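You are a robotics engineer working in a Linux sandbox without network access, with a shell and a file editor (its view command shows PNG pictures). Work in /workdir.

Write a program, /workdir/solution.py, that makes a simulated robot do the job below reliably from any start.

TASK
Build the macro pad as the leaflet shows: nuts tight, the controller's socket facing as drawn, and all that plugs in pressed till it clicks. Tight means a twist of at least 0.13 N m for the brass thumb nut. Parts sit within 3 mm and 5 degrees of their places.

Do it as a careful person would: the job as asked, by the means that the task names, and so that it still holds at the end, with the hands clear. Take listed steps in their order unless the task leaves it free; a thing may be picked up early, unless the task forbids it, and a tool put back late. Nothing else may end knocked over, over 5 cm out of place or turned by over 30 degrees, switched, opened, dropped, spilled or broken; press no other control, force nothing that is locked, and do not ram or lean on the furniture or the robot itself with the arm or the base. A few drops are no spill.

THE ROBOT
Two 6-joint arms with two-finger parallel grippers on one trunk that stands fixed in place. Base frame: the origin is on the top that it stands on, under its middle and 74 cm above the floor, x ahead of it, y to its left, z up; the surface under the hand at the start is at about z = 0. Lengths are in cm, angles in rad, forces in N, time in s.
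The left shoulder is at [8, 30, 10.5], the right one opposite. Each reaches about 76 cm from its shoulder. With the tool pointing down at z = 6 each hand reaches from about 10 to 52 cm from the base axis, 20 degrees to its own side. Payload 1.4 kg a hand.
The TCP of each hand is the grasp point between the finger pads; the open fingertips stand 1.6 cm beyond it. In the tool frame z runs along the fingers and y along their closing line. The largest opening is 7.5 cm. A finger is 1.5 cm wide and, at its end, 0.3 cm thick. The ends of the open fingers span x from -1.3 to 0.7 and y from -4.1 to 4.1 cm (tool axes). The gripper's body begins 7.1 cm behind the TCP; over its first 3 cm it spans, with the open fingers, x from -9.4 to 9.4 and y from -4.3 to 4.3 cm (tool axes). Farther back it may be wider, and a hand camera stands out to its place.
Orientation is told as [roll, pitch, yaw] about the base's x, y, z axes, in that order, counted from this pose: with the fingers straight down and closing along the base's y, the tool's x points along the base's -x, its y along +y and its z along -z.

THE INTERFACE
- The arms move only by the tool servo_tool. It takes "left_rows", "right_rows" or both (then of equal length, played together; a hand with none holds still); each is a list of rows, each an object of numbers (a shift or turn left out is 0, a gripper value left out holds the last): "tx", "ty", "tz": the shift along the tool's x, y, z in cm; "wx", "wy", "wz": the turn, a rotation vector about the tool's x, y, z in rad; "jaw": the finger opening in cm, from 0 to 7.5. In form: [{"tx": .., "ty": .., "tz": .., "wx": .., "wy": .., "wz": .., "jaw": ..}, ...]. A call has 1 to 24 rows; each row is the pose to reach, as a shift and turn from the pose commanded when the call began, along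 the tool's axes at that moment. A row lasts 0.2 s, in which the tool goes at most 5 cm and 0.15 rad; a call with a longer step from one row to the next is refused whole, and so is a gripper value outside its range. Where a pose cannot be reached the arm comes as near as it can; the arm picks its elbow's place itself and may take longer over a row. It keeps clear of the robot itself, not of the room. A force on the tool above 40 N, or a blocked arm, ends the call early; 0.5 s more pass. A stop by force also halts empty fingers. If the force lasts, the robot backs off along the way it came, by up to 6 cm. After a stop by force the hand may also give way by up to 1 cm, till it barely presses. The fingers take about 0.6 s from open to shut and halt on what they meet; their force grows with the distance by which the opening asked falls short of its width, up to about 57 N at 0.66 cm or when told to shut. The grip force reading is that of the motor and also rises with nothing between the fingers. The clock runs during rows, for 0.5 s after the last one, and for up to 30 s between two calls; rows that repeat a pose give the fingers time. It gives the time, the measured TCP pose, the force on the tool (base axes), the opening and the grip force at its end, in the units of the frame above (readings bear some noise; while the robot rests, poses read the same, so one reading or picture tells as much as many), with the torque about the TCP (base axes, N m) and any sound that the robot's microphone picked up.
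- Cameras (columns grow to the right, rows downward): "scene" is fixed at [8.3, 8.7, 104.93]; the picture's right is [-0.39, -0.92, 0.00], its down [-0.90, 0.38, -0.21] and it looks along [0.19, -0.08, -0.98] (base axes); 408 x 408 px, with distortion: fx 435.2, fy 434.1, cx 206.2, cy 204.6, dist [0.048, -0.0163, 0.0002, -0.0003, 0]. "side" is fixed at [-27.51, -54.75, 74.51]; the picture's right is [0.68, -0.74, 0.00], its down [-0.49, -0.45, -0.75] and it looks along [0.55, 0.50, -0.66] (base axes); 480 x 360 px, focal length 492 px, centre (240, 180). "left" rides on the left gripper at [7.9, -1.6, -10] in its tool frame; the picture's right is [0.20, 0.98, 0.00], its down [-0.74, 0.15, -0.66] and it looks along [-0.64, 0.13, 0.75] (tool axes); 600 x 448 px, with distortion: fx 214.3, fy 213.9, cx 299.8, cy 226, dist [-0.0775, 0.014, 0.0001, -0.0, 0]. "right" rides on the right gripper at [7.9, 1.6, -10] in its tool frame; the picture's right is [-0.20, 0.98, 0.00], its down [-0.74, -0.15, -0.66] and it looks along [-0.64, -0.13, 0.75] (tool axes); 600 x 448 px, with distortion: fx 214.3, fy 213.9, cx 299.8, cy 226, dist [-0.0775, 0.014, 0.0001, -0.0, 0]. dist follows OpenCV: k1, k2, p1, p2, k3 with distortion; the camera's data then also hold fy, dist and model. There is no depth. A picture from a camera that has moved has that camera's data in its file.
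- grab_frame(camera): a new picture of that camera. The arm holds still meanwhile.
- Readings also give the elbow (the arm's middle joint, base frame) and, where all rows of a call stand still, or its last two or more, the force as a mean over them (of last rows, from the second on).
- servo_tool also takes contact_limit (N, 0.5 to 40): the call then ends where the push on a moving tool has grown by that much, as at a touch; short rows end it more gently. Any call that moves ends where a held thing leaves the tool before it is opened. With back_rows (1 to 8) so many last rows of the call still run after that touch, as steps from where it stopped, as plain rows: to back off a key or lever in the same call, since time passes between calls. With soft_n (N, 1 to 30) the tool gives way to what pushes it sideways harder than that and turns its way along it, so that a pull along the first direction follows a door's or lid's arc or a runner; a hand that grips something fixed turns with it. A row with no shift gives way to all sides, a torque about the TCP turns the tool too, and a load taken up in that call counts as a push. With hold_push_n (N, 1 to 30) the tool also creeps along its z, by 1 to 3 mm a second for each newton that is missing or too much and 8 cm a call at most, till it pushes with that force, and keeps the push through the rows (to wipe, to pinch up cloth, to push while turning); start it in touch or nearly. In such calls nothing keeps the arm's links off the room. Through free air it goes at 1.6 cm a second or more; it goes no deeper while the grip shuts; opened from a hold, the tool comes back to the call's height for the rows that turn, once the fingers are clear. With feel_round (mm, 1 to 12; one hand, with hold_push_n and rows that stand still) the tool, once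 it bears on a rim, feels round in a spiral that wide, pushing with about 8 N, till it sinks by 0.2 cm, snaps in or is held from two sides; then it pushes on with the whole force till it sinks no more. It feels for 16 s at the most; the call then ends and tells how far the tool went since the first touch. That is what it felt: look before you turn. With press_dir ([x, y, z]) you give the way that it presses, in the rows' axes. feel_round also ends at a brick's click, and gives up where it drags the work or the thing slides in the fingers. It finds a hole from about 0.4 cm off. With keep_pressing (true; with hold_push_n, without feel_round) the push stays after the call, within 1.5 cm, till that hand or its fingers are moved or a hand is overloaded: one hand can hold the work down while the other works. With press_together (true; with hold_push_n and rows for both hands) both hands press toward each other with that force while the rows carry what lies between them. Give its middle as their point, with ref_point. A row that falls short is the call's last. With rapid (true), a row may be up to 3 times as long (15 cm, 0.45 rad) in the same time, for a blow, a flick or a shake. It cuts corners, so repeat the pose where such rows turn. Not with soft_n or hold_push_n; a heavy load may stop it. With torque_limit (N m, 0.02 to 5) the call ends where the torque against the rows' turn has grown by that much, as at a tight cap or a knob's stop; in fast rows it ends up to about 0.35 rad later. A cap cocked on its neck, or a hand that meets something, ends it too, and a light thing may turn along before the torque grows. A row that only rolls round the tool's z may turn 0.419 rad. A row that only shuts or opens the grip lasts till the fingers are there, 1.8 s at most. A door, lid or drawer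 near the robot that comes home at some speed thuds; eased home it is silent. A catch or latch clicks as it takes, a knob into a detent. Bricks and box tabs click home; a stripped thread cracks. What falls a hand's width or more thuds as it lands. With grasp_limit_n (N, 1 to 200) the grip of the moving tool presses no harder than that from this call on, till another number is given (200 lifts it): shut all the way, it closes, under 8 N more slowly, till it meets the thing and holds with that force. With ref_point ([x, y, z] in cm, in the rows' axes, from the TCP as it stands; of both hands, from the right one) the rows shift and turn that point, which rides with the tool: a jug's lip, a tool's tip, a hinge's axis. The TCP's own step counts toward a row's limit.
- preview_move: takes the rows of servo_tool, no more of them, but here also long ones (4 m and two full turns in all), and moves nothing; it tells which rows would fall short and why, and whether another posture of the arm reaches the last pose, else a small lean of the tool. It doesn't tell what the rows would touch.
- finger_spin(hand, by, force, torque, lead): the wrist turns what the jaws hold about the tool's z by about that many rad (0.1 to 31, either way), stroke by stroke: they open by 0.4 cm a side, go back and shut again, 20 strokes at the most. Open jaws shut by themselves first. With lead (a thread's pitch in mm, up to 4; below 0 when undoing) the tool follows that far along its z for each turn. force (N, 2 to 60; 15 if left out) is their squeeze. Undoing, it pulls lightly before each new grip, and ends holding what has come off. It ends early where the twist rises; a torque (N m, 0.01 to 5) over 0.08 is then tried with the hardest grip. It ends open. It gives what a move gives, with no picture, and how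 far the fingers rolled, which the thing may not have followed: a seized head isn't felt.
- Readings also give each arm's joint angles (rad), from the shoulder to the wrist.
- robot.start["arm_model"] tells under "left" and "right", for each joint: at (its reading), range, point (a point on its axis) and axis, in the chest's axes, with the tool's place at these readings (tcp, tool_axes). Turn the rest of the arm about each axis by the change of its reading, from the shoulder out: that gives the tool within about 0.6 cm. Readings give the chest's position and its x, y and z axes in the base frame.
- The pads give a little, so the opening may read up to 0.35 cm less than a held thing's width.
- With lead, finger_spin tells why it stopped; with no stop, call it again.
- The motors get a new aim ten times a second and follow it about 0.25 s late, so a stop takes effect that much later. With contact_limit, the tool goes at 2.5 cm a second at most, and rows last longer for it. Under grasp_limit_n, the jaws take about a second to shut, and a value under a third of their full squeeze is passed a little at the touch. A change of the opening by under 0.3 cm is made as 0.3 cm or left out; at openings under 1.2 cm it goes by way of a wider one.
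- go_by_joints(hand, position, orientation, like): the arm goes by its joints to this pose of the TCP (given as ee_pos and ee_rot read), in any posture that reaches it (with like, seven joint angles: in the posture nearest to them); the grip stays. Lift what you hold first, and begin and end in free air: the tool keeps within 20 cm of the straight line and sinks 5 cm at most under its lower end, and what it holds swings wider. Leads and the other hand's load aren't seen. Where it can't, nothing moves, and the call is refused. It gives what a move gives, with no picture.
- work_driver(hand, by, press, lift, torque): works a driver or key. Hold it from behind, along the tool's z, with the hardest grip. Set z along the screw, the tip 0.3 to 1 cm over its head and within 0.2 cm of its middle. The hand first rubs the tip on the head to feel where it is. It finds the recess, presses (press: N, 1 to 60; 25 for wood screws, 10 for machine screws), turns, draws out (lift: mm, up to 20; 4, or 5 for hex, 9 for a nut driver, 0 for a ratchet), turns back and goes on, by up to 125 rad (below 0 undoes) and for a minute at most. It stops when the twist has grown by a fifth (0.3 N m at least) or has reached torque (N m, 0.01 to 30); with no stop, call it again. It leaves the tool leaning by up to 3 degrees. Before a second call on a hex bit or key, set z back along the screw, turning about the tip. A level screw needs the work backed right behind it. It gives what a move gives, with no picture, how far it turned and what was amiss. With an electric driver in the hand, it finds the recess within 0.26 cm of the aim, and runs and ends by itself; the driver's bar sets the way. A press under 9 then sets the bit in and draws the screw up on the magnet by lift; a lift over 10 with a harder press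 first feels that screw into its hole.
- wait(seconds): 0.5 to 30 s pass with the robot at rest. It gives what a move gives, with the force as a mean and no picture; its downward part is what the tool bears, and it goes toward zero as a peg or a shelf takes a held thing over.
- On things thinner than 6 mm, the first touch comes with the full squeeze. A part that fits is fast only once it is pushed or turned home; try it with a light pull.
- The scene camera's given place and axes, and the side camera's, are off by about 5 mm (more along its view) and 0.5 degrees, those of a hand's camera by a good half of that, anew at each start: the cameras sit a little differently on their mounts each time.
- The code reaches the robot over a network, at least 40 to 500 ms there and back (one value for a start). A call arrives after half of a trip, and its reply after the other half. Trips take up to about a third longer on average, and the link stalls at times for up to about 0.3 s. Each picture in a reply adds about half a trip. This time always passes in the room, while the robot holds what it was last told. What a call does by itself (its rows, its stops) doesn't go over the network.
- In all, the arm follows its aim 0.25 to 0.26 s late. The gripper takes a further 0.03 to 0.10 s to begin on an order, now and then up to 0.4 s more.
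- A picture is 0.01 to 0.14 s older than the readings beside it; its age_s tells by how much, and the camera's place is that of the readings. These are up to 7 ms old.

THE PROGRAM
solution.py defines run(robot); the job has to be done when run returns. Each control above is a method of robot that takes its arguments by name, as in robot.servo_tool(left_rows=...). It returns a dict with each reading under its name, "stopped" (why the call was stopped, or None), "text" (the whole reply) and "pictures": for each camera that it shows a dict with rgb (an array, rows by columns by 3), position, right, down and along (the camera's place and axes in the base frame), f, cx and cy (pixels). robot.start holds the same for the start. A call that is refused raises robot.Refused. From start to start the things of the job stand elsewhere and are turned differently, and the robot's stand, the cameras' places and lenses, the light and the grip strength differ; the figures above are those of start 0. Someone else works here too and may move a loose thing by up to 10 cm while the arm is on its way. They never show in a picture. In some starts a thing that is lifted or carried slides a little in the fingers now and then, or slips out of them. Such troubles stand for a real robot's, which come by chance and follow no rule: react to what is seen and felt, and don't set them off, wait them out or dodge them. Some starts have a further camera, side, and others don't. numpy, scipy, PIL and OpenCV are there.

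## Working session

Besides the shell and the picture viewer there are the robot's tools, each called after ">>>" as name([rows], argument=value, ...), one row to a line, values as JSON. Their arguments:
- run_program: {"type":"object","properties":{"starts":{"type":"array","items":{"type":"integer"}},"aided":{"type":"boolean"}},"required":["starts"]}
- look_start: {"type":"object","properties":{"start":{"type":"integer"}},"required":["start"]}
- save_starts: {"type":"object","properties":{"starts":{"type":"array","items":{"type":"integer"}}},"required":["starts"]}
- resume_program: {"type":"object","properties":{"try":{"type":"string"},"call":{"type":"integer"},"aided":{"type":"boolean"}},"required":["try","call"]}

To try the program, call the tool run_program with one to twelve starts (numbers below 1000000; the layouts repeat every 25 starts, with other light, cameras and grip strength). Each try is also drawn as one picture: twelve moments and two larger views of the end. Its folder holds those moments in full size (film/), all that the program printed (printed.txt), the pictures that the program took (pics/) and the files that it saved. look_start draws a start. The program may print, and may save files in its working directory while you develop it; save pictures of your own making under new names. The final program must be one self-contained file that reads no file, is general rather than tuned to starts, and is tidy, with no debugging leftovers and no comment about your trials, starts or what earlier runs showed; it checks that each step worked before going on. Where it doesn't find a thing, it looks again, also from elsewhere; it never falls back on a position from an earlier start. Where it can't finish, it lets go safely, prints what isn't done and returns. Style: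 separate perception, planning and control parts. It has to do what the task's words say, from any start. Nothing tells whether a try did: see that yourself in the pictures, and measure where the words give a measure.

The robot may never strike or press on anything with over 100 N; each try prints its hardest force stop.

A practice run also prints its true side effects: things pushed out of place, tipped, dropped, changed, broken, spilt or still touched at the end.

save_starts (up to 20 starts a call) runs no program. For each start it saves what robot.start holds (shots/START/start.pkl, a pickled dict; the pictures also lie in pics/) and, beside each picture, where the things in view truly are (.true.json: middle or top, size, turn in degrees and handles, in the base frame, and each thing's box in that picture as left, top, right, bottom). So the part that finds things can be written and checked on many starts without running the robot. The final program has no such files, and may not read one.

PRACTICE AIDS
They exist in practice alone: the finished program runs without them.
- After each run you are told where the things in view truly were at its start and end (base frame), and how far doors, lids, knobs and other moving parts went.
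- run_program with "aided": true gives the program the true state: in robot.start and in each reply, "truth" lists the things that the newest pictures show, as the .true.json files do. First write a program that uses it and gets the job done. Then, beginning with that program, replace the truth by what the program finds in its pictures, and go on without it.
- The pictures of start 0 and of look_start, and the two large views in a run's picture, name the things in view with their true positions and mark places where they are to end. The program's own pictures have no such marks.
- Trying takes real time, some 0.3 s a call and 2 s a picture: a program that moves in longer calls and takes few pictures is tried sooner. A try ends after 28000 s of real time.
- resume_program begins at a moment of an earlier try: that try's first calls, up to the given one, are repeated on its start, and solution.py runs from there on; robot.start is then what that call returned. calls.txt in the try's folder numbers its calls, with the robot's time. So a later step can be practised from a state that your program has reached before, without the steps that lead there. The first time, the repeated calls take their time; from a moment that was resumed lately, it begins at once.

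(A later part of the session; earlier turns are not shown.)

```bash
cd /workdir && cat src/70_job.py
```

```text
# ================================================================ control: the job

TOUCH = 4.0                          # N with which a part is set on its seat
SINK = 0.5                           # how far below a seat's rim the hand aims, to rest on it as lightly
PLUG_FORCES = (14.0, 22.0, 30.0)
SPIN_JAW, NUT_TIPS = 1.4, 2.6        # the fingers' opening for running a nut down, and their ends' height meanwhile
SNUG, TIGHT = 0.08, 0.21             # N m
ATTEMPTS = 5


class Fitter:
    """Feels a small part that an arm holds into its seat."""

    def __init__(self, handler, arm, seat, target):
        self.handler, self.arm, self.seat, self.target = handler, arm, seat, target
        self.pad, self.clicks = handler.scene.pad, arm.clicks

    def offset(self):
        """Where the part is from its seat, in the pad's axes."""
        return carry(inverse(self.pad), (self.arm.hand @ self.arm.held)[:3, 3]) - self.seat.place

    def hand_at(self, across, height):
        return self.pad @ shifted(*across, height) @ self.target @ inverse(self.arm.held)

    def clicked(self):
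        return self.arm.clicks > self.clicks

    def sunk(self):
        return self.clicked() or self.offset()[2] < self.seat.rim - min(0.6 * self.seat.drop, 0.28)

    def touch_rim(self, across):
        """Sets the part down a little beside its seat, where its height is known, and so finds how it lies in the hand."""
        arm, seat = self.arm, self.seat
        clear = PAD_TOP + 0.7 - seat.place[2]
        self.handler.travel(arm, self.hand_at(across, clear))
        self.pad = see_pad(self.handler.scene, self.handler.look(arm))
        arm.settle(self.hand_at(across, clear - 0.5), 0.1)
        arm.follow([self.hand_at(across, seat.rim + 0.3)], stride=0.7)
        arm.press(TOUCH)
        view = self.handler.look(arm)
        self.pad = see_pad(self.handler.scene, view)
        error = self.offset()[2] - seat.rim
        if not (seat.drop > 0.5 and error < -0.35):
            ray = arm.held[:3, 3] - arm.body.camera_in_hand()[:3, 3]
            arm.held = shifted(*ray * error / ray[2]) @ arm.held

    def seek(self, search, hops):
        """Hops about the seat till the part sinks into it; False if it does not."""
        arm, lift = self.arm, 0.4 + min(self.seat.drop, 0.6)
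        aim, lags = np.zeros(2), []      # how far the hand's aim has been shifted, and how the part stood from that
        for _ in range(hops):
            if self.sunk():
                break
            search.missed(self.offset()[:2])
            lags.append(self.offset()[:2] - aim)
            shift = search.best() - np.mean(lags[1:][-3:] or lags, 0) - aim
            aim, across = aim + shift, self.pad[:2, :2] @ shift
            arm.nudge([(0, 0, SINK + lift)] + [(*across, z) for z in (SINK + lift, SINK + lift - 0.1, SINK, SINK / 2, 0, 0)])
            if self.seat.part is KNOB and not self.sunk():
                arm.nudge(list(disc(0.45, 0)[::3]) + [(0, 0, 0)])
        return self.sunk()

    def press_home(self):
        """Presses till the part clicks; False if it does not."""
        for force in PLUG_FORCES:
            if not self.clicked():
                self.arm.press(force)
        self.arm.press(1)
        return self.clicked()


def see_pad(scene, view, strictly=False):
    """The pad's frame as a view shows it; strictly, None unless the view shows it well."""
    pad, good = scene.pad_in(view)
    if pad is None:
        raise Trouble("the pad is not where it was")
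    return pad if good or not strictly else None


class Builder:
    """The leaflet's steps."""

    def __init__(self, robot):
        self.handler = Handler(robot)
        self.scene, self.planner = self.handler.scene, self.handler.planner
        self.finds = collections.defaultdict(list)      # layer: how far from their places its seats were found

    def steps(self):
        steps = [("look round", self.handler.survey, ()), ("set up the base", self.set_up_base, ())]
        steps += [(f"lay the {plate.name}", self.lay, (plate,)) for plate in LAYERS[1:]]
        steps.append(("look for the small parts", self.take_stock, ()))
        for which, seat in zip(("first", "second"), NUT_SEATS):
            steps += [(f"start the {which} nut", self.start_nut, (seat,)), (f"tighten the {which} nut", self.tighten, (seat,))]
        return steps + [(f"plug in the {seat.part.name}", self.plug, (seat,)) for seat in PLUG_SEATS]

    def pad(self):
        self.handler.locate(self.scene.top)
        return self.scene.pad

    def set_up_base(self):
        """Leaves the base where it stands if the hands can work there, and moves it if not."""
        for _ in range(4):
            base = self.handler.uncover(BASE)
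            move = self.planner.resiting(base)
            if move is None:
                return self.scene.note_top(BASE, base, self.planner.pad_on(base))
            self.handler.put_aside(BASE, base, move)
            self.handler.look(self.handler.arm_with(move.body))
        raise Trouble("there is no place for the base")

    def take_stock(self):
        self.scene.take_stock(self.handler.tour(self.handler.look))

    def look_past(self, arm, target):
        """The pad's frame, seen from beside it, since the plate in the hand would hide it."""
        hand = self.scene.pad @ target @ inverse(arm.held)
        for spot in self.planner.viewpoints(arm.body, self.handler.lens, arm.opening, arm.thing, arm.held, hand)[:3]:
            self.handler.travel(arm, spot)
            pad = see_pad(self.scene, self.handler.look(arm), strictly=True)
            if pad is not None:
                return pad
        self.scene.lose(self.scene.top, self.scene.marks[self.scene.top].frame)
        raise Trouble("the pad is not to be seen past the plate")

    def is_threaded(self, arm):
        """Whether a view shows both holes of the plate in the hand below the posts' tops."""
        view = self.handler.look(arm)
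        holes = carry(view.hand @ arm.held, [(u, 0, -arm.thing.thickness) for u in (-POST_U, POST_U)])
        return view.shows_load and holes[:, 2].max() < POST_TOP - 0.35

    def thread(self, arm, target, across):
        """Lowers the plate in the hand over the posts; gives the pad's frame, or None if the plate stays on top of them."""
        plate, pad = arm.thing, self.look_past(arm, target)
        hand = pad @ shifted(*across, POST_TOP - LAYER_TOP[plate] + plate.thickness) @ target @ inverse(arm.held)
        arm.follow([raised(arm.body, hand, 7.5), shifted(z=1.0) @ hand], stride=2.0)
        arm.settle(shifted(z=0.6) @ hand, 0.12, 9.0)
        arm.follow([shifted(z=-SINK) @ hand], stride=0.4)
        for turn in (1, -1):
            if arm.hand[2, 3] > hand[2, 3] - 0.25:
                arm.nudge(spiral(0.18, 0.45, 3 * turn))
        if arm.hand[2, 3] < hand[2, 3] - 0.15:
            arm.nudge([(0, 0, -0.2), (0, 0, -0.4)])
            for _ in range(2):
                if self.is_threaded(arm):
                    return pad
                arm.nudge(spiral(0.2, 0.5, 3))
        arm.follow([shifted(z=2.0) @ arm.hand], stride=1.0)
        return None

    def lower(self, plate):
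        """Fetches a plate and lets it down over the posts; False if it is not seen to lie flat there."""
        arm, target = self.handler.fetch(plate, self.planner.stack_landings(plate, self.pad()))
        for across in ((0, 0), (0, 0), (0.2, 0), (-0.2, 0), (0, 0.2), (0, -0.2)):
            pad = self.thread(arm, target, across)
            if pad is not None or norm(turn_vector(arm.grasp.hand @ arm.held)) > 0.2:
                break
        if pad is None:
            raise Trouble(f"the {plate.name} does not go over the posts")
        tips = carry(arm.hand, fingertips(arm.opening))[:, 2].min()
        room = min(tips - LAYER_TOP[self.scene.top], (arm.hand @ arm.held)[2, 3] - LAYER_TOP[plate]) - 0.1
        if room > 0.15:
            arm.follow([shifted(z=-room) @ arm.hand], stride=0.5)
        self.scene.last_seen[plate] = pad @ target
        self.handler.let_go(arm)
        return self.scene.note_laid(plate, pad @ target, pad, self.handler.look(arm))

    def lay(self, plate):
        pad, frame = self.pad(), self.handler.locate(plate)
        home = turned_like(plate, pad @ shifted(z=LAYER_TOP[plate]), frame)
        if lies_at(frame, home):
            self.scene.note_top(plate, frame, pad)
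        elif not self.lower(plate):
            raise Trouble(f"the {plate.name} does not lie flat on the stack")

    def insert(self, seat, finish):
        """Brings a part into the mouth of its seat, and has the work finished from there."""
        arm, target = self.handler.fetch(seat.part, self.planner.seat_landings(seat, self.pad()))
        fitter, finds = Fitter(self.handler, arm, seat, target), self.finds[seat.layer]
        middle = np.sum(finds + [(0, 0)], 0) / (len(finds) + 1)
        for side in (1, -1, 1):
            fitter.touch_rim(middle + [0, 0.35 * side])
            if fitter.seek(SeatSearch(middle), 14):
                found = fitter.offset()[:2]
                if finish(fitter):
                    finds.append(found)
                    return self.handler.let_go(arm)
        raise Trouble(f"the {seat.part.name} does not go into its seat")

    def plug(self, seat):
        self.insert(seat, Fitter.press_home)

    def start_nut(self, seat):
        def screw_on(fitter):
            arm = fitter.arm
            low, _ = self.planner.stroke(arm.body, seat, fitter.pad)
            arm.press(TOUCH)
            arm.twirl(arm.hand[:3, 3], low, None, 0.14, hold_push_n=TOUCH)
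            return True

        self.insert(seat, screw_on)

    def reach_nut(self, arm, seat, yaw):
        """Sets the open fingers round a nut on its post; gives the grasp point's place."""
        tips = [seat.place[0], 0, NUT_TIPS + FINGERTIP]
        self.handler.travel(arm, tool_pose(carry(self.scene.pad, tips) + 2.2 * UP, yaw), NUT_OPENING)
        place = carry(see_pad(self.scene, self.handler.look(arm)), tips)
        arm.settle(tool_pose(place + 1.7 * UP, yaw), 0.15)
        arm.follow([tool_pose(place, yaw)], stride=0.7)
        return place

    def tighten(self, seat):
        """Runs a nut down in quick strokes, then pulls it tight in slow ones with the hardest grip."""
        pad = self.pad()
        arm = min(self.handler.arms, key=lambda arm: min(self.planner.approaches(arm.body, seat, pad), default=(math.inf,))[0]
                  + 0.02 * distance(arm.hand, pad))
        low, high = self.planner.stroke(arm.body, seat, pad)
        self.handler.park(arm.other)
        snug, pulls = False, 0
        for stroke in range(int(75 / (high - low))):
            if stroke % 6 == 0:
                place = self.reach_nut(arm, seat, high)
            arm.settle(tool_pose(place, high), tries=2)
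            if snug:
                arm.set_jaw(0)
                snug = arm.twirl(arm.hand[:3, 3], high - 1.1, None, 0.05, torque_limit=TIGHT)
                pulls = pulls + 1 if snug else 0
            else:
                snug = arm.twirl(place, low, SPIN_JAW, 0.36, rapid=True, torque_limit=SNUG)
            arm.set_jaw(NUT_OPENING)
            if pulls == 2:
                return arm.follow([shifted(z=2.5) @ arm.hand])
            arm.twirl(place, high, None, 0.36, rapid=True)
        raise Trouble("the nut does not get tight")

    def attempt(self, step, arguments):
        """Does a step, clearing up and trying again after a trouble; gives the last trouble if it never works."""
        trouble = None
        for _ in range(ATTEMPTS):
            try:
                self.handler.recover()
                step(*arguments)
                return None
            except Trouble as latest:
                trouble = latest
        return trouble

    def withdraw(self):
        for arm in self.handler.arms:
            self.handler.park(arm)


def run(robot):
    builder = Builder(robot)
    steps = builder.steps()
    for index, (name, step, arguments) in enumerate(steps):
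        trouble = builder.attempt(step, arguments)
        if trouble:
            print(f"Could not {name}: {trouble}.")
            print("Not done:", "; ".join(name for name, _, _ in steps[index:]))
            break
    else:
        print("The macro pad is built.")
    trouble = builder.attempt(builder.withdraw, ())
    if trouble:
        print(f"Could not withdraw the hands: {trouble}.")
```

```bash
cd /workdir && cat src/50_room.py
```

```text
# ================================================================ planning: ways through the air

# The trunk between the arms, as balls (x, y, z, radius).
MAST = np.array([(0, 0, 0, 6.2), (0, 0, 3.5, 6.2), (0, 0, 8, 4.8), (0, 0, 12, 3.8)]
                + [(-0.25 * (z - 12), 0, z, 3.4) for z in range(16, 50, 4)], float)
BENCH_GAPS = (2.6, 4.4)           # from the table's right edge to the bench beside it: at the near end, and farther on
BENCH_PIPE = (3.7, 8.3, 1.1)      # a pipe along the bench: gap, z, radius
LEAFLET_SLOPE = 1.08
CRUISE = 8.6          # the grasp point's height between places
DETOURS = ((), (30.0,), (22.0,), (26.0, 0.8), (32.0, 0.4), (20.0, 0.4))      # inner radius, fan
NO_LOAD = np.zeros((0, 4))


def ball_gaps(first, second):
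    return np.linalg.norm(first[:, None, :3] - second[:, :3], axis=-1) - first[:, None, 3] - second[:, 3]


def carry_balls(frame, balls):
    return np.c_[carry(frame, balls[:, :3]), balls[:, 3]]


def finger_balls(opening):
    slices = ((0, 0.2, 1.0, 0.6), (-0.7, 0.3, -0.5, 1.3), (-1.2, 0.6, -2.5, 1.7), (-3, 0.8, -4, 1.8),
              (-0.8, 1.0, -5.5, 1.7), (-4.6, 1.0, -5.7, 1.7))
    return np.array([(x, side * (opening / 2 + y), z, radius) for x, y, z, radius in slices for side in (-1, 1)])


class Room:
    """What the arms have to keep clear of."""

    def __init__(self, scene):
        self.scene = scene

    def margin(self, balls):
        """The least gap between these balls and the furniture, the leaflets and the trunk."""
        x, y, z, radius = balls.T
        beyond = self.scene.table_end - y
        gaps = [np.interp(x, (10, 14), BENCH_GAPS) - beyond - radius, ball_gaps(balls, MAST),
                np.hypot(BENCH_PIPE[0] - beyond, BENCH_PIPE[1] - z) - BENCH_PIPE[2] - radius]
        if x.max() > 35:
            feet, places = self.scene.leaflets.T[:, :, None]
            front = (feet - x) * math.sin(LEAFLET_SLOPE) + z * math.cos(LEAFLET_SLOPE)
            gaps.append(np.hypot(np.maximum(front, 0), np.maximum(np.abs(y - places) - 1, 0)) - radius)
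        return min(gap.min() for gap in gaps)

    def headroom(self, balls):
        """The least gap between these balls and the things on the table."""
        low = balls[balls[:, 2] - balls[:, 3] < 6]
        return (low[:, 2] - low[:, 3] - np.maximum(self.scene.heights(low[:, :3], 1.5), 1.2)).min() if len(low) else math.inf

    def clearance(self, body, hand, opening=WIDE_OPEN, load=NO_LOAD, others=NO_LOAD):
        """The least gap of an arm with its hand at this pose to the room, to itself and to other balls."""
        joints = body.posture(hand, 0.015)
        if joints is None:
            return -math.inf
        links, gripper = body.arm_balls(joints), body.hand_balls(joints)
        moving = np.vstack([gripper[:-2], carry_balls(hand, np.vstack([finger_balls(opening), load]))])
        whole = np.vstack([moving, gripper[-2:], links[11:]])
        return min(self.margin(whole), self.headroom(gripper), ball_gaps(moving, links[:10]).min() - 0.2,
                   ball_gaps(whole, others).min(initial=99) - 1.0)

    def above(self, body, hand, height, *bulk):
        """A pose over another at about this height: straight above it if that is clear, else a little aside."""
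        def worth(option):
            return min(self.clearance(body, option, *bulk), 1.5) - 0.15 * distance(option, hand) - 0.3 * max(height - option[2, 3], 0)

        straight = raised(body, hand, height)
        if worth(straight) > 1.0:
            return straight
        aside = [raised(body, shifted(*shift) @ hand, height) for reach in (2.5, 5.0) for shift in disc(reach, 0)[::3]]
        return max([straight] + aside, key=worth)

    def parking(self, body):
        """Where a hand waits."""
        for bearing in np.sign(body.chain.foot[1]) * np.radians([45, 30, 15, 0]):
            hand = tool_pose([*(body.chain.foot + 22 * np.array([math.cos(bearing), math.sin(bearing)])), 11], bearing)
            if self.clearance(body, hand) > 3.5:
                break
        return hand


def raised(body, hand, height):
    """The pose above another at this height; where the arm can't get there, as high as it can."""
    for level in np.arange(height, hand[2, 3], -1.0):
        higher = body.leaning(shifted(z=level - hand[2, 3]) @ hand, 0.2)
        if higher is not None:
            return higher
    return hand


def sweep(body, start, end, inner=None, fan=math.pi):
    """Poses from one pose to another round the arm's foot, by way of an inner radius within a fan if one is given."""
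    def polar(hand):
        away = hand[:2, 3] - body.chain.foot
        bearing = math.atan2(away[1], away[0])
        return np.array([norm(away), bearing, hand[2, 3], wrapped(hand_yaw(hand) - bearing)])

    marks = [polar(start), polar(end)]
    leans = [pose(rotation(-UP * hand_yaw(hand)) @ hand[:3, :3]) for hand in (start, end)]
    if inner is not None:
        marks[1:1] = [np.r_[inner, np.clip(mark[1], -fan, fan), max(mark[2], CRUISE), mark[3]] for mark in marks]
    legs = [max(math.hypot(b[0] - a[0], (b[1] - a[1]) * max(a[0], b[0]), b[2] - a[2]) / 4.0,
                abs(b[1] + b[3] - a[1] - a[3]) / 0.135, abs(b[3] - a[3]) / 0.2, 1e-3) for a, b in zip(marks, marks[1:])]
    count = math.ceil(max(sum(legs), norm(turn_vector(inverse(leans[0]) @ leans[1])) / 0.1))
    stations, path = np.cumsum([0] + legs) / sum(legs), []
    for share in np.arange(1, count) / count:
        reach, bearing, height, turn = (np.interp(share, stations, values) for values in np.array(marks).T)
        spot = body.chain.foot + reach * np.array([math.cos(bearing), math.sin(bearing)])
        hand = flat_pose(*spot, height, bearing + turn) @ blend(*leans, share)
        leant = body.leaning(hand)
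        path.append(hand if leant is None else leant)
    return path + [end]


def route(room, body, start, goal, opening=WIDE_OPEN, load=NO_LOAD, others=NO_LOAD):
    """Poses that lead up from the start, across and down to the goal; None if no way is clear."""
    def clear(hand):
        return room.clearance(body, hand, opening, load, others)

    def sag(hand):
        return CRUISE - 3.6 - carry(hand, load[:, :3])[:, 2].min(initial=99)

    if clear(goal) < -0.5:
        return None
    first, last = (room.above(body, hand, CRUISE, opening, load, others) for hand in (start, goal))
    wanted, least = min(2.0, clear(first), clear(last)) - 0.4, min(0.0, clear(first), clear(last)) - 0.3
    ways = []
    for detour in DETOURS:
        path = sweep(body, first, last, *detour)
        gap = min(clear(hand) for hand in path)
        droop = max(map(sag, path)) - max(sag(first), sag(last), 0)
        if gap > least and droop < 1.6:
            ways.append((max(wanted - gap, droop), [first] + path + [goal]))
            if ways[-1][0] <= 0:
                break
    return min(ways, key=lambda way: way[0], default=(0, None))[1]


class Survey:
    """Chooses the places to look from, so that the table is seen twice and from many postures."""

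    GOOD = 4.5      # pixels per cm
    LEAST_GAIN = {"left": 4, "right": 14}      # cells

    def __init__(self, room, lens, variant, near=None):
        self.room, self.lens, self.variant, self.grid = room, lens, variant, Grid(2.0)
        self.points = self.grid.points(0.5)
        x, y = self.grid.x, self.grid.y
        wanted = (x > 1) & (x < 54) & (y < min(28, room.scene.kit_end)) if near is None else np.hypot(x - near[0, 3], y - near[1, 3]) < 13
        wanted &= np.hypot(x, y) > 7
        self.wanted = {"left": wanted & (y > -6), "right": wanted & (y < 8)}
        self.seen = np.zeros(self.grid.shape)
        self.candidates, self.rolls = {}, {"left": [], "right": []}

    def concerns(self, body):
        return self.wanted[body.side].sum() > 20

    def _cover(self, camera, clear):
        pixels = self.lens.project(carry(inverse(camera), self.points))
        steep = camera[2, 3] / np.linalg.norm(self.points - camera[:3, 3], axis=-1)
        return clear(pixels) & (level_sharpness(self.lens, camera, self.points) * steep > self.GOOD)

    def add(self, view):
        self.rolls[view.body.side].append(view.body.joints(view.reading)[5])
        self.seen += self._cover(view.camera, lambda pixels: view.shows(pixels, 12))

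    def _prepare(self, body):
        free = cv2.erode(beside_gripper(self.lens, body, WIDE_OPEN), np.ones((25, 25)), borderValue=0)
        found = []
        for reach, bearing, turn, pitch in itertools.product(
                (17, 25, 33, 39), np.radians(np.arange(-100, 101, 20) + 7 * self.variant % 20), (-1.7, -0.85, 0, 0.85, 1.7), (0.25, 0)):
            spot = body.chain.foot + reach * np.array([math.cos(bearing), math.sin(bearing)])
            hand = tool_pose([*spot, 11.5], bearing + turn, pitch)
            joints = body.posture(hand, 0.06)
            if joints is not None:
                cover = self._cover(hand @ body.camera_in_hand(),
                                    lambda pixels: sample(free, pixels, cv2.INTER_NEAREST, cv2.BORDER_CONSTANT) > 0)
                found.append((hand, joints, cover))
        return found

    def next_way(self, body, start, others):
        """The way to the pose that shows most of the wanted cells still unseen; None if none is worth it."""
        if body.side not in self.candidates:
            self.candidates[body.side] = self._prepare(body)
        need = np.select([self.seen == 0, self.seen == 1], [1.0, 0.3]) * self.wanted[body.side]
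        need *= self.grid.y > self.room.scene.table_end
        options, here = self.candidates[body.side], body.chain.solve(start, stretch=True)
        gains = np.array([need[cover].sum() for _, _, cover in options])
        effort = np.array([1 + 0.12 * np.abs(joints - here).max()
                           + 0.3 * (np.abs(self.rolls[body.side] - joints[5]) < 0.6).sum() for _, joints, _ in options])
        for index in np.argsort(-gains / effort):
            hand = options[index][0]
            if gains[index] >= self.LEAST_GAIN[body.side] and self.room.clearance(body, hand, others=others) > 3.5:
                way = route(self.room, body, start, hand, others=others)
                if way is not None:
                    del options[index]
                    return way
        return None
```

```bash
cd /workdir && cat src/55_grasps.py
```

```text
# ================================================================ planning: grasps

HARDEST = 200.0
PLATE_GRIP = 15.0
PLATE_BITE = 0.5          # how far the fingertips reach past the middle of a plate's edge, if the table lets them
NUT_OPENING = 3.2
ALONG, ACROSS = (0.0, math.pi), (math.pi / 2, -math.pi / 2)      # the hand's yaws at which its fingers close along v, along u
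PITCHES = (0.0, -0.2, 0.2, -0.4, 0.4, -0.55, 0.55, -0.7, 0.7)

# For fitting a part: how high over its foot the fingertips end, and the hand's yaws that leave the fingers room on the pad.
FITTING = {NUT: (0.4, ()), KNOB: (0.5, ALONG), CONTROLLER: (0.8, ACROSS), DISPLAY: (0.45, ALONG + ACROSS),
           **{part: (0.78, ALONG) for part in SWITCHES.values()}, **{part: (0.4, ALONG) for part in CAPS.values()}}


class Grasp:
    """A way to hold a thing."""

    def __init__(self, tips, yaw, pitch, width, gap, cost, force=HARDEST, fitting=True, touching=False, first=None):
        self.hand = tool_pose(tips, yaw, pitch) @ shifted(z=-FINGERTIP)      # in the thing's frame
        self.yaw, self.cost, self.force = yaw, cost + 3 * abs(pitch), force
        self.width, self.opening = width, width + gap
        self.fitting = fitting        # whether the thing can be built in as it is held
        self.touching = touching      # whether the fingertips are set on something before they shut
        self.first = first or self    # a wider grasp that first squares the thing up between the fingers

    def sweep(self):
        """Points in the hand's frame that the fingers' ends take up as they come down open and shut."""
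        across = (self.width / 2 + 0.35, self.opening / 2 + 0.1, self.opening / 2 + 0.45)
        along = ((-0.6, 1.4), (0, 1.4), (0.65, 1.4), (-1.2, 0.7), (0.7, 0.7), (-2.4, -0.7), (-0.8, -0.7), (0.7, -0.7), (-3.3, -1.8))
        return np.array([(x, side * y, z) for x, z in along for y in across for side in (-1, 1)])


def fingertips(opening):
    return np.vstack([finger_corners(opening, side)[:4] for side in (-1, 1)])


def plate_grasps(plate, frame, floor):
    """Ways to take a plate: by its long edges, and the circuit board also by its encoder.

    The floor tells how high what lies under the plate is at some points.
    """
    grasps, heavy = [], plate is BASE
    for yaw, pitch, u in itertools.product(ALONG, PITCHES, (0, -1, 1) if heavy else (0, -1.6, 1.6, -3.2, 3.2, -4.8, 4.8)):
        tips = np.array([u, 0, -plate.thickness / 2]) + PLATE_BITE * tool_pose([0, 0, 0], yaw, pitch)[:3, 2]
        grasps.append(Grasp(tips, yaw, pitch, 2 * HALF_WIDTH - 0.05, 1.25, (1.0 if heavy else 0.3) * abs(u), HARDEST if heavy else PLATE_GRIP))
    tips = np.array([[carry(frame @ grasp.hand, fingertips(opening)) for opening in (grasp.opening, grasp.width)] for grasp in grasps])
    for grasp, (opened, shut) in zip(grasps, (tips[..., 2] - floor(tips)).min(-1)):
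        rise = max(-opened, -shut, 0)
        grasp.hand = shifted(z=rise / frame[2, 2]) @ grasp.hand
        grasp.touching = opened + rise < 0.15
        grasp.cost += (2 if grasp.touching else 9) * rise + 4 * (rise > PLATE_BITE + 0.05)
    if plate is BOARD:
        grasps += [Grasp([KNOB_U, 0, 0.17 + 0.4 * abs(pitch)], yaw, pitch, 1.15, 1.2, 0.8)
                   for yaw in ALONG + ACROSS for pitch in (0, -0.2, 0.2, -0.4)]
    return grasps


@functools.cache
def part_grasps(part):
    """Ways to take a small part: upright ones with which it can be fitted, and any with which it can be moved."""
    grasps, tips = [], [0, 0, FITTING[part][0]]
    for yaw in ALONG + ACROSS if part.turns else np.arange(-5, 7) * math.pi / 6:
        width = 2 * part.half_sizes[0 if yaw in ACROSS else 1] - 0.12
        if part is not CONTROLLER:
            grasps.append(Grasp(tips, yaw, 0, width, 1.0, 0))
        elif yaw in ACROSS:      # by the header on its board
            grasps.append(Grasp(tips, yaw, 0, 0.89, 0.5, 0, touching=True, first=Grasp([0, 0, 0.35], yaw, 0, width, 1.0, 0, PLATE_GRIP)))
        sides = [(yaw, width, 0.3 * width)] + [(yaw + math.pi / 4, 1.38 * width, 2.0)] * (part.turns == 4)      # or by two corners
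        grasps += [Grasp([0, 0, 0.3 + 0.55 * abs(pitch)], turn, pitch, span, 1.1, cost, fitting=False)
                   for turn, span, cost in sides for pitch in PITCHES]
    return grasps


# ================================================================ planning: moves

Move = collections.namedtuple("Move", "cost body grasp target")


class Planner:
    """Chooses the arm, the grasp and the place for each move.

    Where a thing may go is given as its landings: a function of an arm's body and a grasp that lists (cost, pose).
    """

    def __init__(self, room, bodies):
        self.room, self.scene, self.bodies = room, room.scene, bodies
        self.tried = []      # poses in which a hand has gone for something
        self.shunned = []    # poses in which a hand could not put something down

    def others(self):
        """For each arm's body, the balls of the other arm as it waits."""
        postures = {body: body.posture(self.room.parking(body), 0) for body in self.bodies}
        return {body: np.vstack([other.arm_balls(postures[other]), other.hand_balls(postures[other])])
                for body, other in zip(self.bodies, self.bodies[::-1])}

    def strain(self, body, hand, opening, load=NO_LOAD):
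        """The cost of working with the hand in this pose and just above it; infinite where that can't be done."""
        gap = self.room.clearance(body, hand, opening, load, self.others[body])
        if gap > 0.1:
            gap = min(gap, self.room.clearance(body, shifted(z=3.5) @ hand, opening, load, self.others[body]))
        if gap <= 0.1:
            return math.inf
        slack = min(body.slack(body.posture(place, 0)).min() for place in (hand, shifted(z=3.5) @ hand))
        return 1.5 * max(1.5 - gap, 0) + 4 * max(0.2 - slack, 0) if slack > 0.04 else math.inf

    def obstruction(self, thing, frame, grasps):
        """For each grasp on a thing at this pose, the cost of what is or may be in the fingers' way."""
        points = np.array([carry(frame @ grasp.hand, grasp.sweep()) for grasp in grasps])
        struck = (points[..., 2] < self.scene.heights(points, 0.15, (thing,))) & (points[..., 2] > 0)
        unsure = (points[..., 2] < 1.8) & ~self.scene.vacant(points)
        strange = unsure & (points[..., 2] < STICK_TOP + 0.1) & self.scene.occupied(points, thing, frame)
        return 0.05 * unsure.sum(1) + 0.35 * strange.sum(1) + 3.0 * struck.any(1) + 0.5 * struck.sum(1)

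    def repetition(self, hand):
        """The cost of going for something as a hand has before: with the fingers at the same spots, or in the same pose."""
        near = [old for old in self.tried if distance(hand, old) < 0.8 and abs(hand[:3, 1] @ old[:3, 1]) > 0.9]
        return sum(0.8 + 0.8 * (norm(turn_vector(inverse(hand) @ old)) < 0.15) for old in near)

    def moves(self, thing, frame, landings):
        """All the ways to take a thing at this pose to one of its landings."""
        def floor(points):
            tops = self.scene.heights(points, 0.1, (thing,) + PARTS)
            return tops * (tops < points[..., 2] + PLATE_BITE + 0.3)

        for grasp in plate_grasps(thing, frame, floor) if thing in LAYERS else part_grasps(thing):
            for body in self.bodies:
                if body.posture(frame @ grasp.hand) is not None:
                    cost, target = min(landings(body, grasp), key=lambda landing: landing[0], default=(math.inf, None))
                    if cost < math.inf:
                        cost += grasp.cost + self.strain(body, frame @ grasp.first.hand, grasp.first.opening)
                    if cost < math.inf:
                        yield Move(cost, body, grasp, target)

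    def ranked(self, thing, frame, landings):
        """Those moves, the safest first."""
        moves = list(self.moves(thing, frame, landings))
        if not moves:
            return []
        costs = self.obstruction(thing, frame, [move.grasp.first for move in moves])
        costs += [self.repetition(frame @ move.grasp.hand) for move in moves]
        return sorted((move._replace(cost=move.cost + cost) for move, cost in zip(moves, costs)), key=lambda move: move.cost)

    def viewpoints(self, body, lens, opening, thing, held, hand):
        """Poses near one over the pad from which the camera sees the pad past the plate in the hand, the best first."""
        plate, pad, load = self.scene.top, self.scene.pad, carry_balls(held, thing.balls)
        points = carry(self.scene.marks[plate].frame, plate.points)
        sides = ((plate.normals[:, 1] > 0.9, 25), (plate.normals[:, 1] < -0.9, 25), (np.abs(plate.normals[:, 0]) > 0.9, 8))
        free = cv2.erode(beside_gripper(lens, body, opening, carry(held, thing.corners)), np.ones((17, 17)), borderValue=0)
        back, options = pad[:3, 0] * np.sign(pad[:3, 0] @ hand[:3, 0]), []
        for along, across in itertools.product((2.5, 5.0, 0.0), (6.5, -6.5, 8.0, -8.0, 5.0, -5.0)):
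            spot = raised(body, shifted(*along * back + across * pad[:3, 1]) @ hand, 7.5)
            gap, camera = self.room.clearance(body, spot, opening, load, self.others[body]), spot @ body.camera_in_hand()
            if gap > 0 and carry(spot, load[:, :3])[:, 2].min() > PAD_TOP + 0.8:
                shown = sample(free, lens.project(carry(inverse(camera), points)), cv2.INTER_NEAREST, cv2.BORDER_CONSTANT)
                worth = shown * np.minimum(level_sharpness(lens, camera, points) / 10, 1) ** 2
                options.append((sum(min(worth[side].sum() / enough, 1) for side, enough in sides)
                                + 0.3 * min(gap, 1.5) - 0.03 * distance(spot, hand), spot))
        return [spot for _, spot in sorted(options, key=lambda option: -option[0])]

    def stack_landings(self, plate, pad):
        """A plate's poses on the stack, in the pad's frame."""
        def landings(body, grasp):
            for turn in (np.eye(4), HALF_TURN)[:plate.turns]:
                target = shifted(z=LAYER_TOP[plate]) @ turn
                hand = pad @ target @ grasp.hand
                cost = self.strain(body, shifted(z=0.7) @ hand, grasp.opening)
                if cost < math.inf:
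                    points = carry(shifted(z=0.4) @ hand, grasp.sweep())
                    yield cost + 3.0 * (points[:, 2] < self.scene.heights(points, 0.15, (plate, self.scene.top, BASE))).any(), target
        return landings

    def stroke(self, body, seat, pad):
        """The least and the greatest yaw between which a hand can turn a nut."""
        place = carry(pad, seat.place + [0, 0, 0.5 + FINGERTIP])
        away = place[:2] - body.chain.foot
        yaws = math.atan2(away[1], away[0]) + np.arange(-1.95, 2.0, 0.15)
        easy = [self.strain(body, tool_pose(place, yaw), NUT_OPENING) < 1.4 for yaw in yaws]
        runs = [[yaw for yaw, _ in run] for good, run in itertools.groupby(zip(yaws, easy), lambda pair: pair[1]) if good]
        run = max(runs, key=len, default=[0.0])
        spare = max(run[-1] - run[0] - 2.9, 0) / 2
        return run[0] + spare, run[-1] - spare

    def approaches(self, body, seat, pad):
        """The yaws on the pad at which a hand can serve a seat, each with its cost."""
        if seat.part is NUT:
            low, high = self.stroke(body, seat, pad)
            return [(4 / (high - low) - 1.3, high - yaw_of(pad))] if high - low > 1.4 else []
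        tips = seat.place + [0, 0, FITTING[seat.part][0] + FINGERTIP]
        costs = [(self.strain(body, pad @ tool_pose(tips, yaw), 3.5), yaw) for yaw in FITTING[seat.part][1]]
        return [(cost + 0.3 * (yaw != 0), yaw) for cost, yaw in costs if cost < math.inf]

    def seat_landings(self, seat, pad):
        """A small part's poses in its seat, in the pad's frame."""
        approaches, turns = {body: self.approaches(body, seat, pad) for body in self.bodies}, seat.part.turns

        def landings(body, grasp):
            return [(cost, flat_pose(*seat.place, yaw - grasp.yaw)) for cost, yaw in approaches[body]
                    if grasp.fitting and (turns == 0 or abs(wrapped(yaw - grasp.yaw, 2 * math.pi / turns)) < 0.1)]
        return landings

    def crowds(self, pad):
        """Whether a pad that stands here is where a hand has to lean out to take a part from beside its arm's foot."""
        offsets = [(frame, frame[:2, 3] - body.chain.foot) for thing, frame in self.scene.things() if thing in PARTS for body in self.bodies]
        return any(over(BASE, pad, frame[:3, 3] + np.r_[9 * unit(away), 0], 7.5)[0] for frame, away in offsets if norm(away) < 9.8)

    def hardship(self, pad):
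        """The cost of the worst seat of a pad that stands here."""
        worst = 2.0 * self.crowds(pad)
        for seat in NUT_SEATS + [PLUG_SEATS[i] for i in (0, 2, 5, -1)]:
            costs = [cost for body in self.bodies for cost, _ in self.approaches(body, seat, pad)]
            worst = max(worst, min(costs, default=math.inf))
            if worst == math.inf:
                break
        return worst

    def pad_on(self, base):
        """The pad's frame on a base at this pose, turned the way that is less work."""
        def work(pad):
            jobs = [(plate, self.stack_landings(plate, pad)) for plate in (BOARD, SWITCH_PLATE)]
            jobs.append((CONTROLLER, self.seat_landings(PLUG_SEATS[0], pad)))
            known = [(thing, self.scene.whereabouts(thing), landings) for thing, landings in jobs]
            return self.hardship(pad) + sum(min([move.cost for move in self.moves(*job)] + [4.0 if job[0] in LAYERS else 1.5])
                                            for job in known if job[1] is not None)
        return min((levelled(base, 0), levelled(base, 0) @ HALF_TURN), key=work)

    def free_places(self, thing, frame, margin):
        """Poses on the table with bare table all round, the handiest first."""
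        grid = Grid(1.0, (0, 48), (self.scene.table_end, self.scene.kit_end))
        points = grid.points(0.7)
        free = self.scene.vacant(points) | over(thing, frame, points, 1.0)[0] & (frame[2, 3] < thing.rest + 0.3)
        free = (free & (self.scene.heights(points, 0.5, (thing,) if thing in LAYERS else ()) == 0)).astype(np.uint8)
        reach = np.min([np.abs(np.linalg.norm(points[..., :2] - body.chain.foot, axis=-1) - 28) for body in self.bodies], 0)
        costs = 0.05 * np.maximum(reach - 5, 0) + 0.04 * np.linalg.norm(points[..., :2] - frame[:2, 3], axis=-1)
        costs += 0.15 * np.maximum(18 - np.hypot(grid.x, grid.y), 0) + 0.1 * np.maximum(self.scene.table_end + 12 - grid.y, 0)
        window, places = Grid(1.0, (-13, 14), (-13, 14)).points(0), []
        for turn in np.arange(-11, 13) * math.pi / 12 if thing in LAYERS else np.arange(-5, 7) * math.pi / 6:
            yaw = yaw_of(frame) + turn
            footprint = over(thing, flat_pose(yaw=yaw), window, margin)[0].astype(np.uint8)
            cells = np.argwhere(cv2.erode(free, footprint, borderValue=0))
            places += [(costs[i, j] + 0.1 * abs(turn), i, j, yaw) for i, j in cells if thing in LAYERS or i % 2 == j % 2 == 0]
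        return [flat_pose(grid.x[i, j], grid.y[i, j], thing.rest, yaw) for _, i, j, yaw in sorted(places)]

    def shelves(self, thing):
        """A plate's poses on top of the loose plates that are needed after it."""
        later = LAYERS[LAYERS.index(thing) + 1:] if thing in LAYERS[1:] else ()
        return [mark.frame @ shifted(z=thing.thickness) @ turn for plate, mark in self.scene.marks.items() for turn in (np.eye(4), HALF_TURN)
                if plate in later and not plate.fittings and tilt_of(mark.frame) < 0.03 and self.scene.lying_on(plate) is None]

    def onto_table(self, thing, frame, holds, useful):
        """The first of these moves that can end on a free place of the table that is useful; None if none can."""
        roomy, tight = (self.free_places(thing, frame, margin) for margin in ((1.6, 1.0) if thing in LAYERS else (2.6, 1.8)))
        useless = np.full((1, 4, 4), math.inf)
        for most, places in ((1.0, roomy), (1.0, tight), (1.0, self.shelves(thing)), (2.2, roomy + tight)):
            for target in places:
                if (np.abs(useless - target) < [0.2, 0.2, 0.2, 1.5]).all((1, 2)).any():
                    continue
                for move in holds:
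                    hand, load = target @ move.grasp.hand, carry_balls(inverse(move.grasp.hand), thing.balls)
                    if all(distance(hand, old) > 5 for old in self.shunned) and self.strain(move.body, hand, move.grasp.opening, load) < most:
                        if useful(target):
                            return move._replace(target=target)
                        useless = np.vstack([useless, [target]])
                        break
        return None

    def aside(self, thing, frame, useful):
        """A move that puts a thing on a free place of the table that is useful; None if there is none."""
        moves = self.ranked(thing, frame, lambda body, grasp: [(0.0, None)])
        holds = [move for body in self.bodies for move in [move for move in moves if move.body is body][:2]]
        return self.onto_table(thing, frame, [move for move in moves if any(move is hold for hold in holds)
                                              and move.cost < moves[0].cost + 2.5], useful)

    def leads_to(self, thing, landings):
        """Tells of a place whether a thing can be taken from there straight to one of its landings."""
        return lambda place: any(move.cost < 1.5 for move in self.moves(thing, place, landings))

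    def inward(self, thing, frame):
        """A move that brings a thing nearer to where both hands reach; None if there is none."""
        return self.aside(thing, frame, lambda place: abs(place[1, 3]) < abs(frame[1, 3]) - 4 and 18 < place[0, 3] < 36)

    def next_move(self, thing, frame, landings):
        """The next move on a thing's way to one of its landings, and whether it is the last."""
        moves = self.ranked(thing, frame, landings)
        if moves and moves[0].cost < 3.2:
            return moves[0], True
        relay = self.aside(thing, frame, self.leads_to(thing, landings))
        if moves and (relay is None or relay.cost + 1.5 > moves[0].cost):
            return moves[0], True
        return relay or self.inward(thing, frame), False

    def clearing(self, plate, frame):
        """A move that gets a plate out of the way; None if there is none."""
        handy = self.scene.top and self.aside(plate, frame, self.leads_to(plate, self.stack_landings(plate, self.scene.pad)))
        return handy or self.aside(plate, frame, lambda place: True)

    def resiting(self, base):
        """A move that brings the base to where the hands can work better; None if it had best stay."""
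        def hardship(place):
            return min(self.hardship(levelled(place, 0) @ turn) for turn in (np.eye(4), HALF_TURN))

        here = hardship(base) if tilt_of(base) < 0.035 and base[2, 3] < BASE.rest + 0.3 else math.inf
        if here < 1.5:
            return None
        move = self.aside(BASE, base, lambda place: not self.crowds(place) and self.hardship(levelled(place, 0)) < 0.8)
        return move if move or here < math.inf else self.aside(BASE, base, lambda place: hardship(place) < math.inf)


class SeatSearch:
    """Where a seat may be, given the places at which the part has not sunk into it."""

    def __init__(self, middle):
        span = np.arange(-0.6, 0.61, 0.03)
        self.places = np.stack(np.meshgrid(span, span), -1) + middle
        square = span ** 2 + span[:, None] ** 2
        self.chance = sum(np.exp(-square / (2 * spread ** 2)) / spread ** 2 for spread in (0.08, 0.18))

    def missed(self, place):
        self.chance *= 1 - 0.85 * np.exp(-(np.linalg.norm(self.places - place, axis=-1) / 0.1) ** 4)

    def best(self):
        return self.places.reshape(-1, 2)[cv2.GaussianBlur(self.chance, (0, 0), 2.5).argmax()]
```

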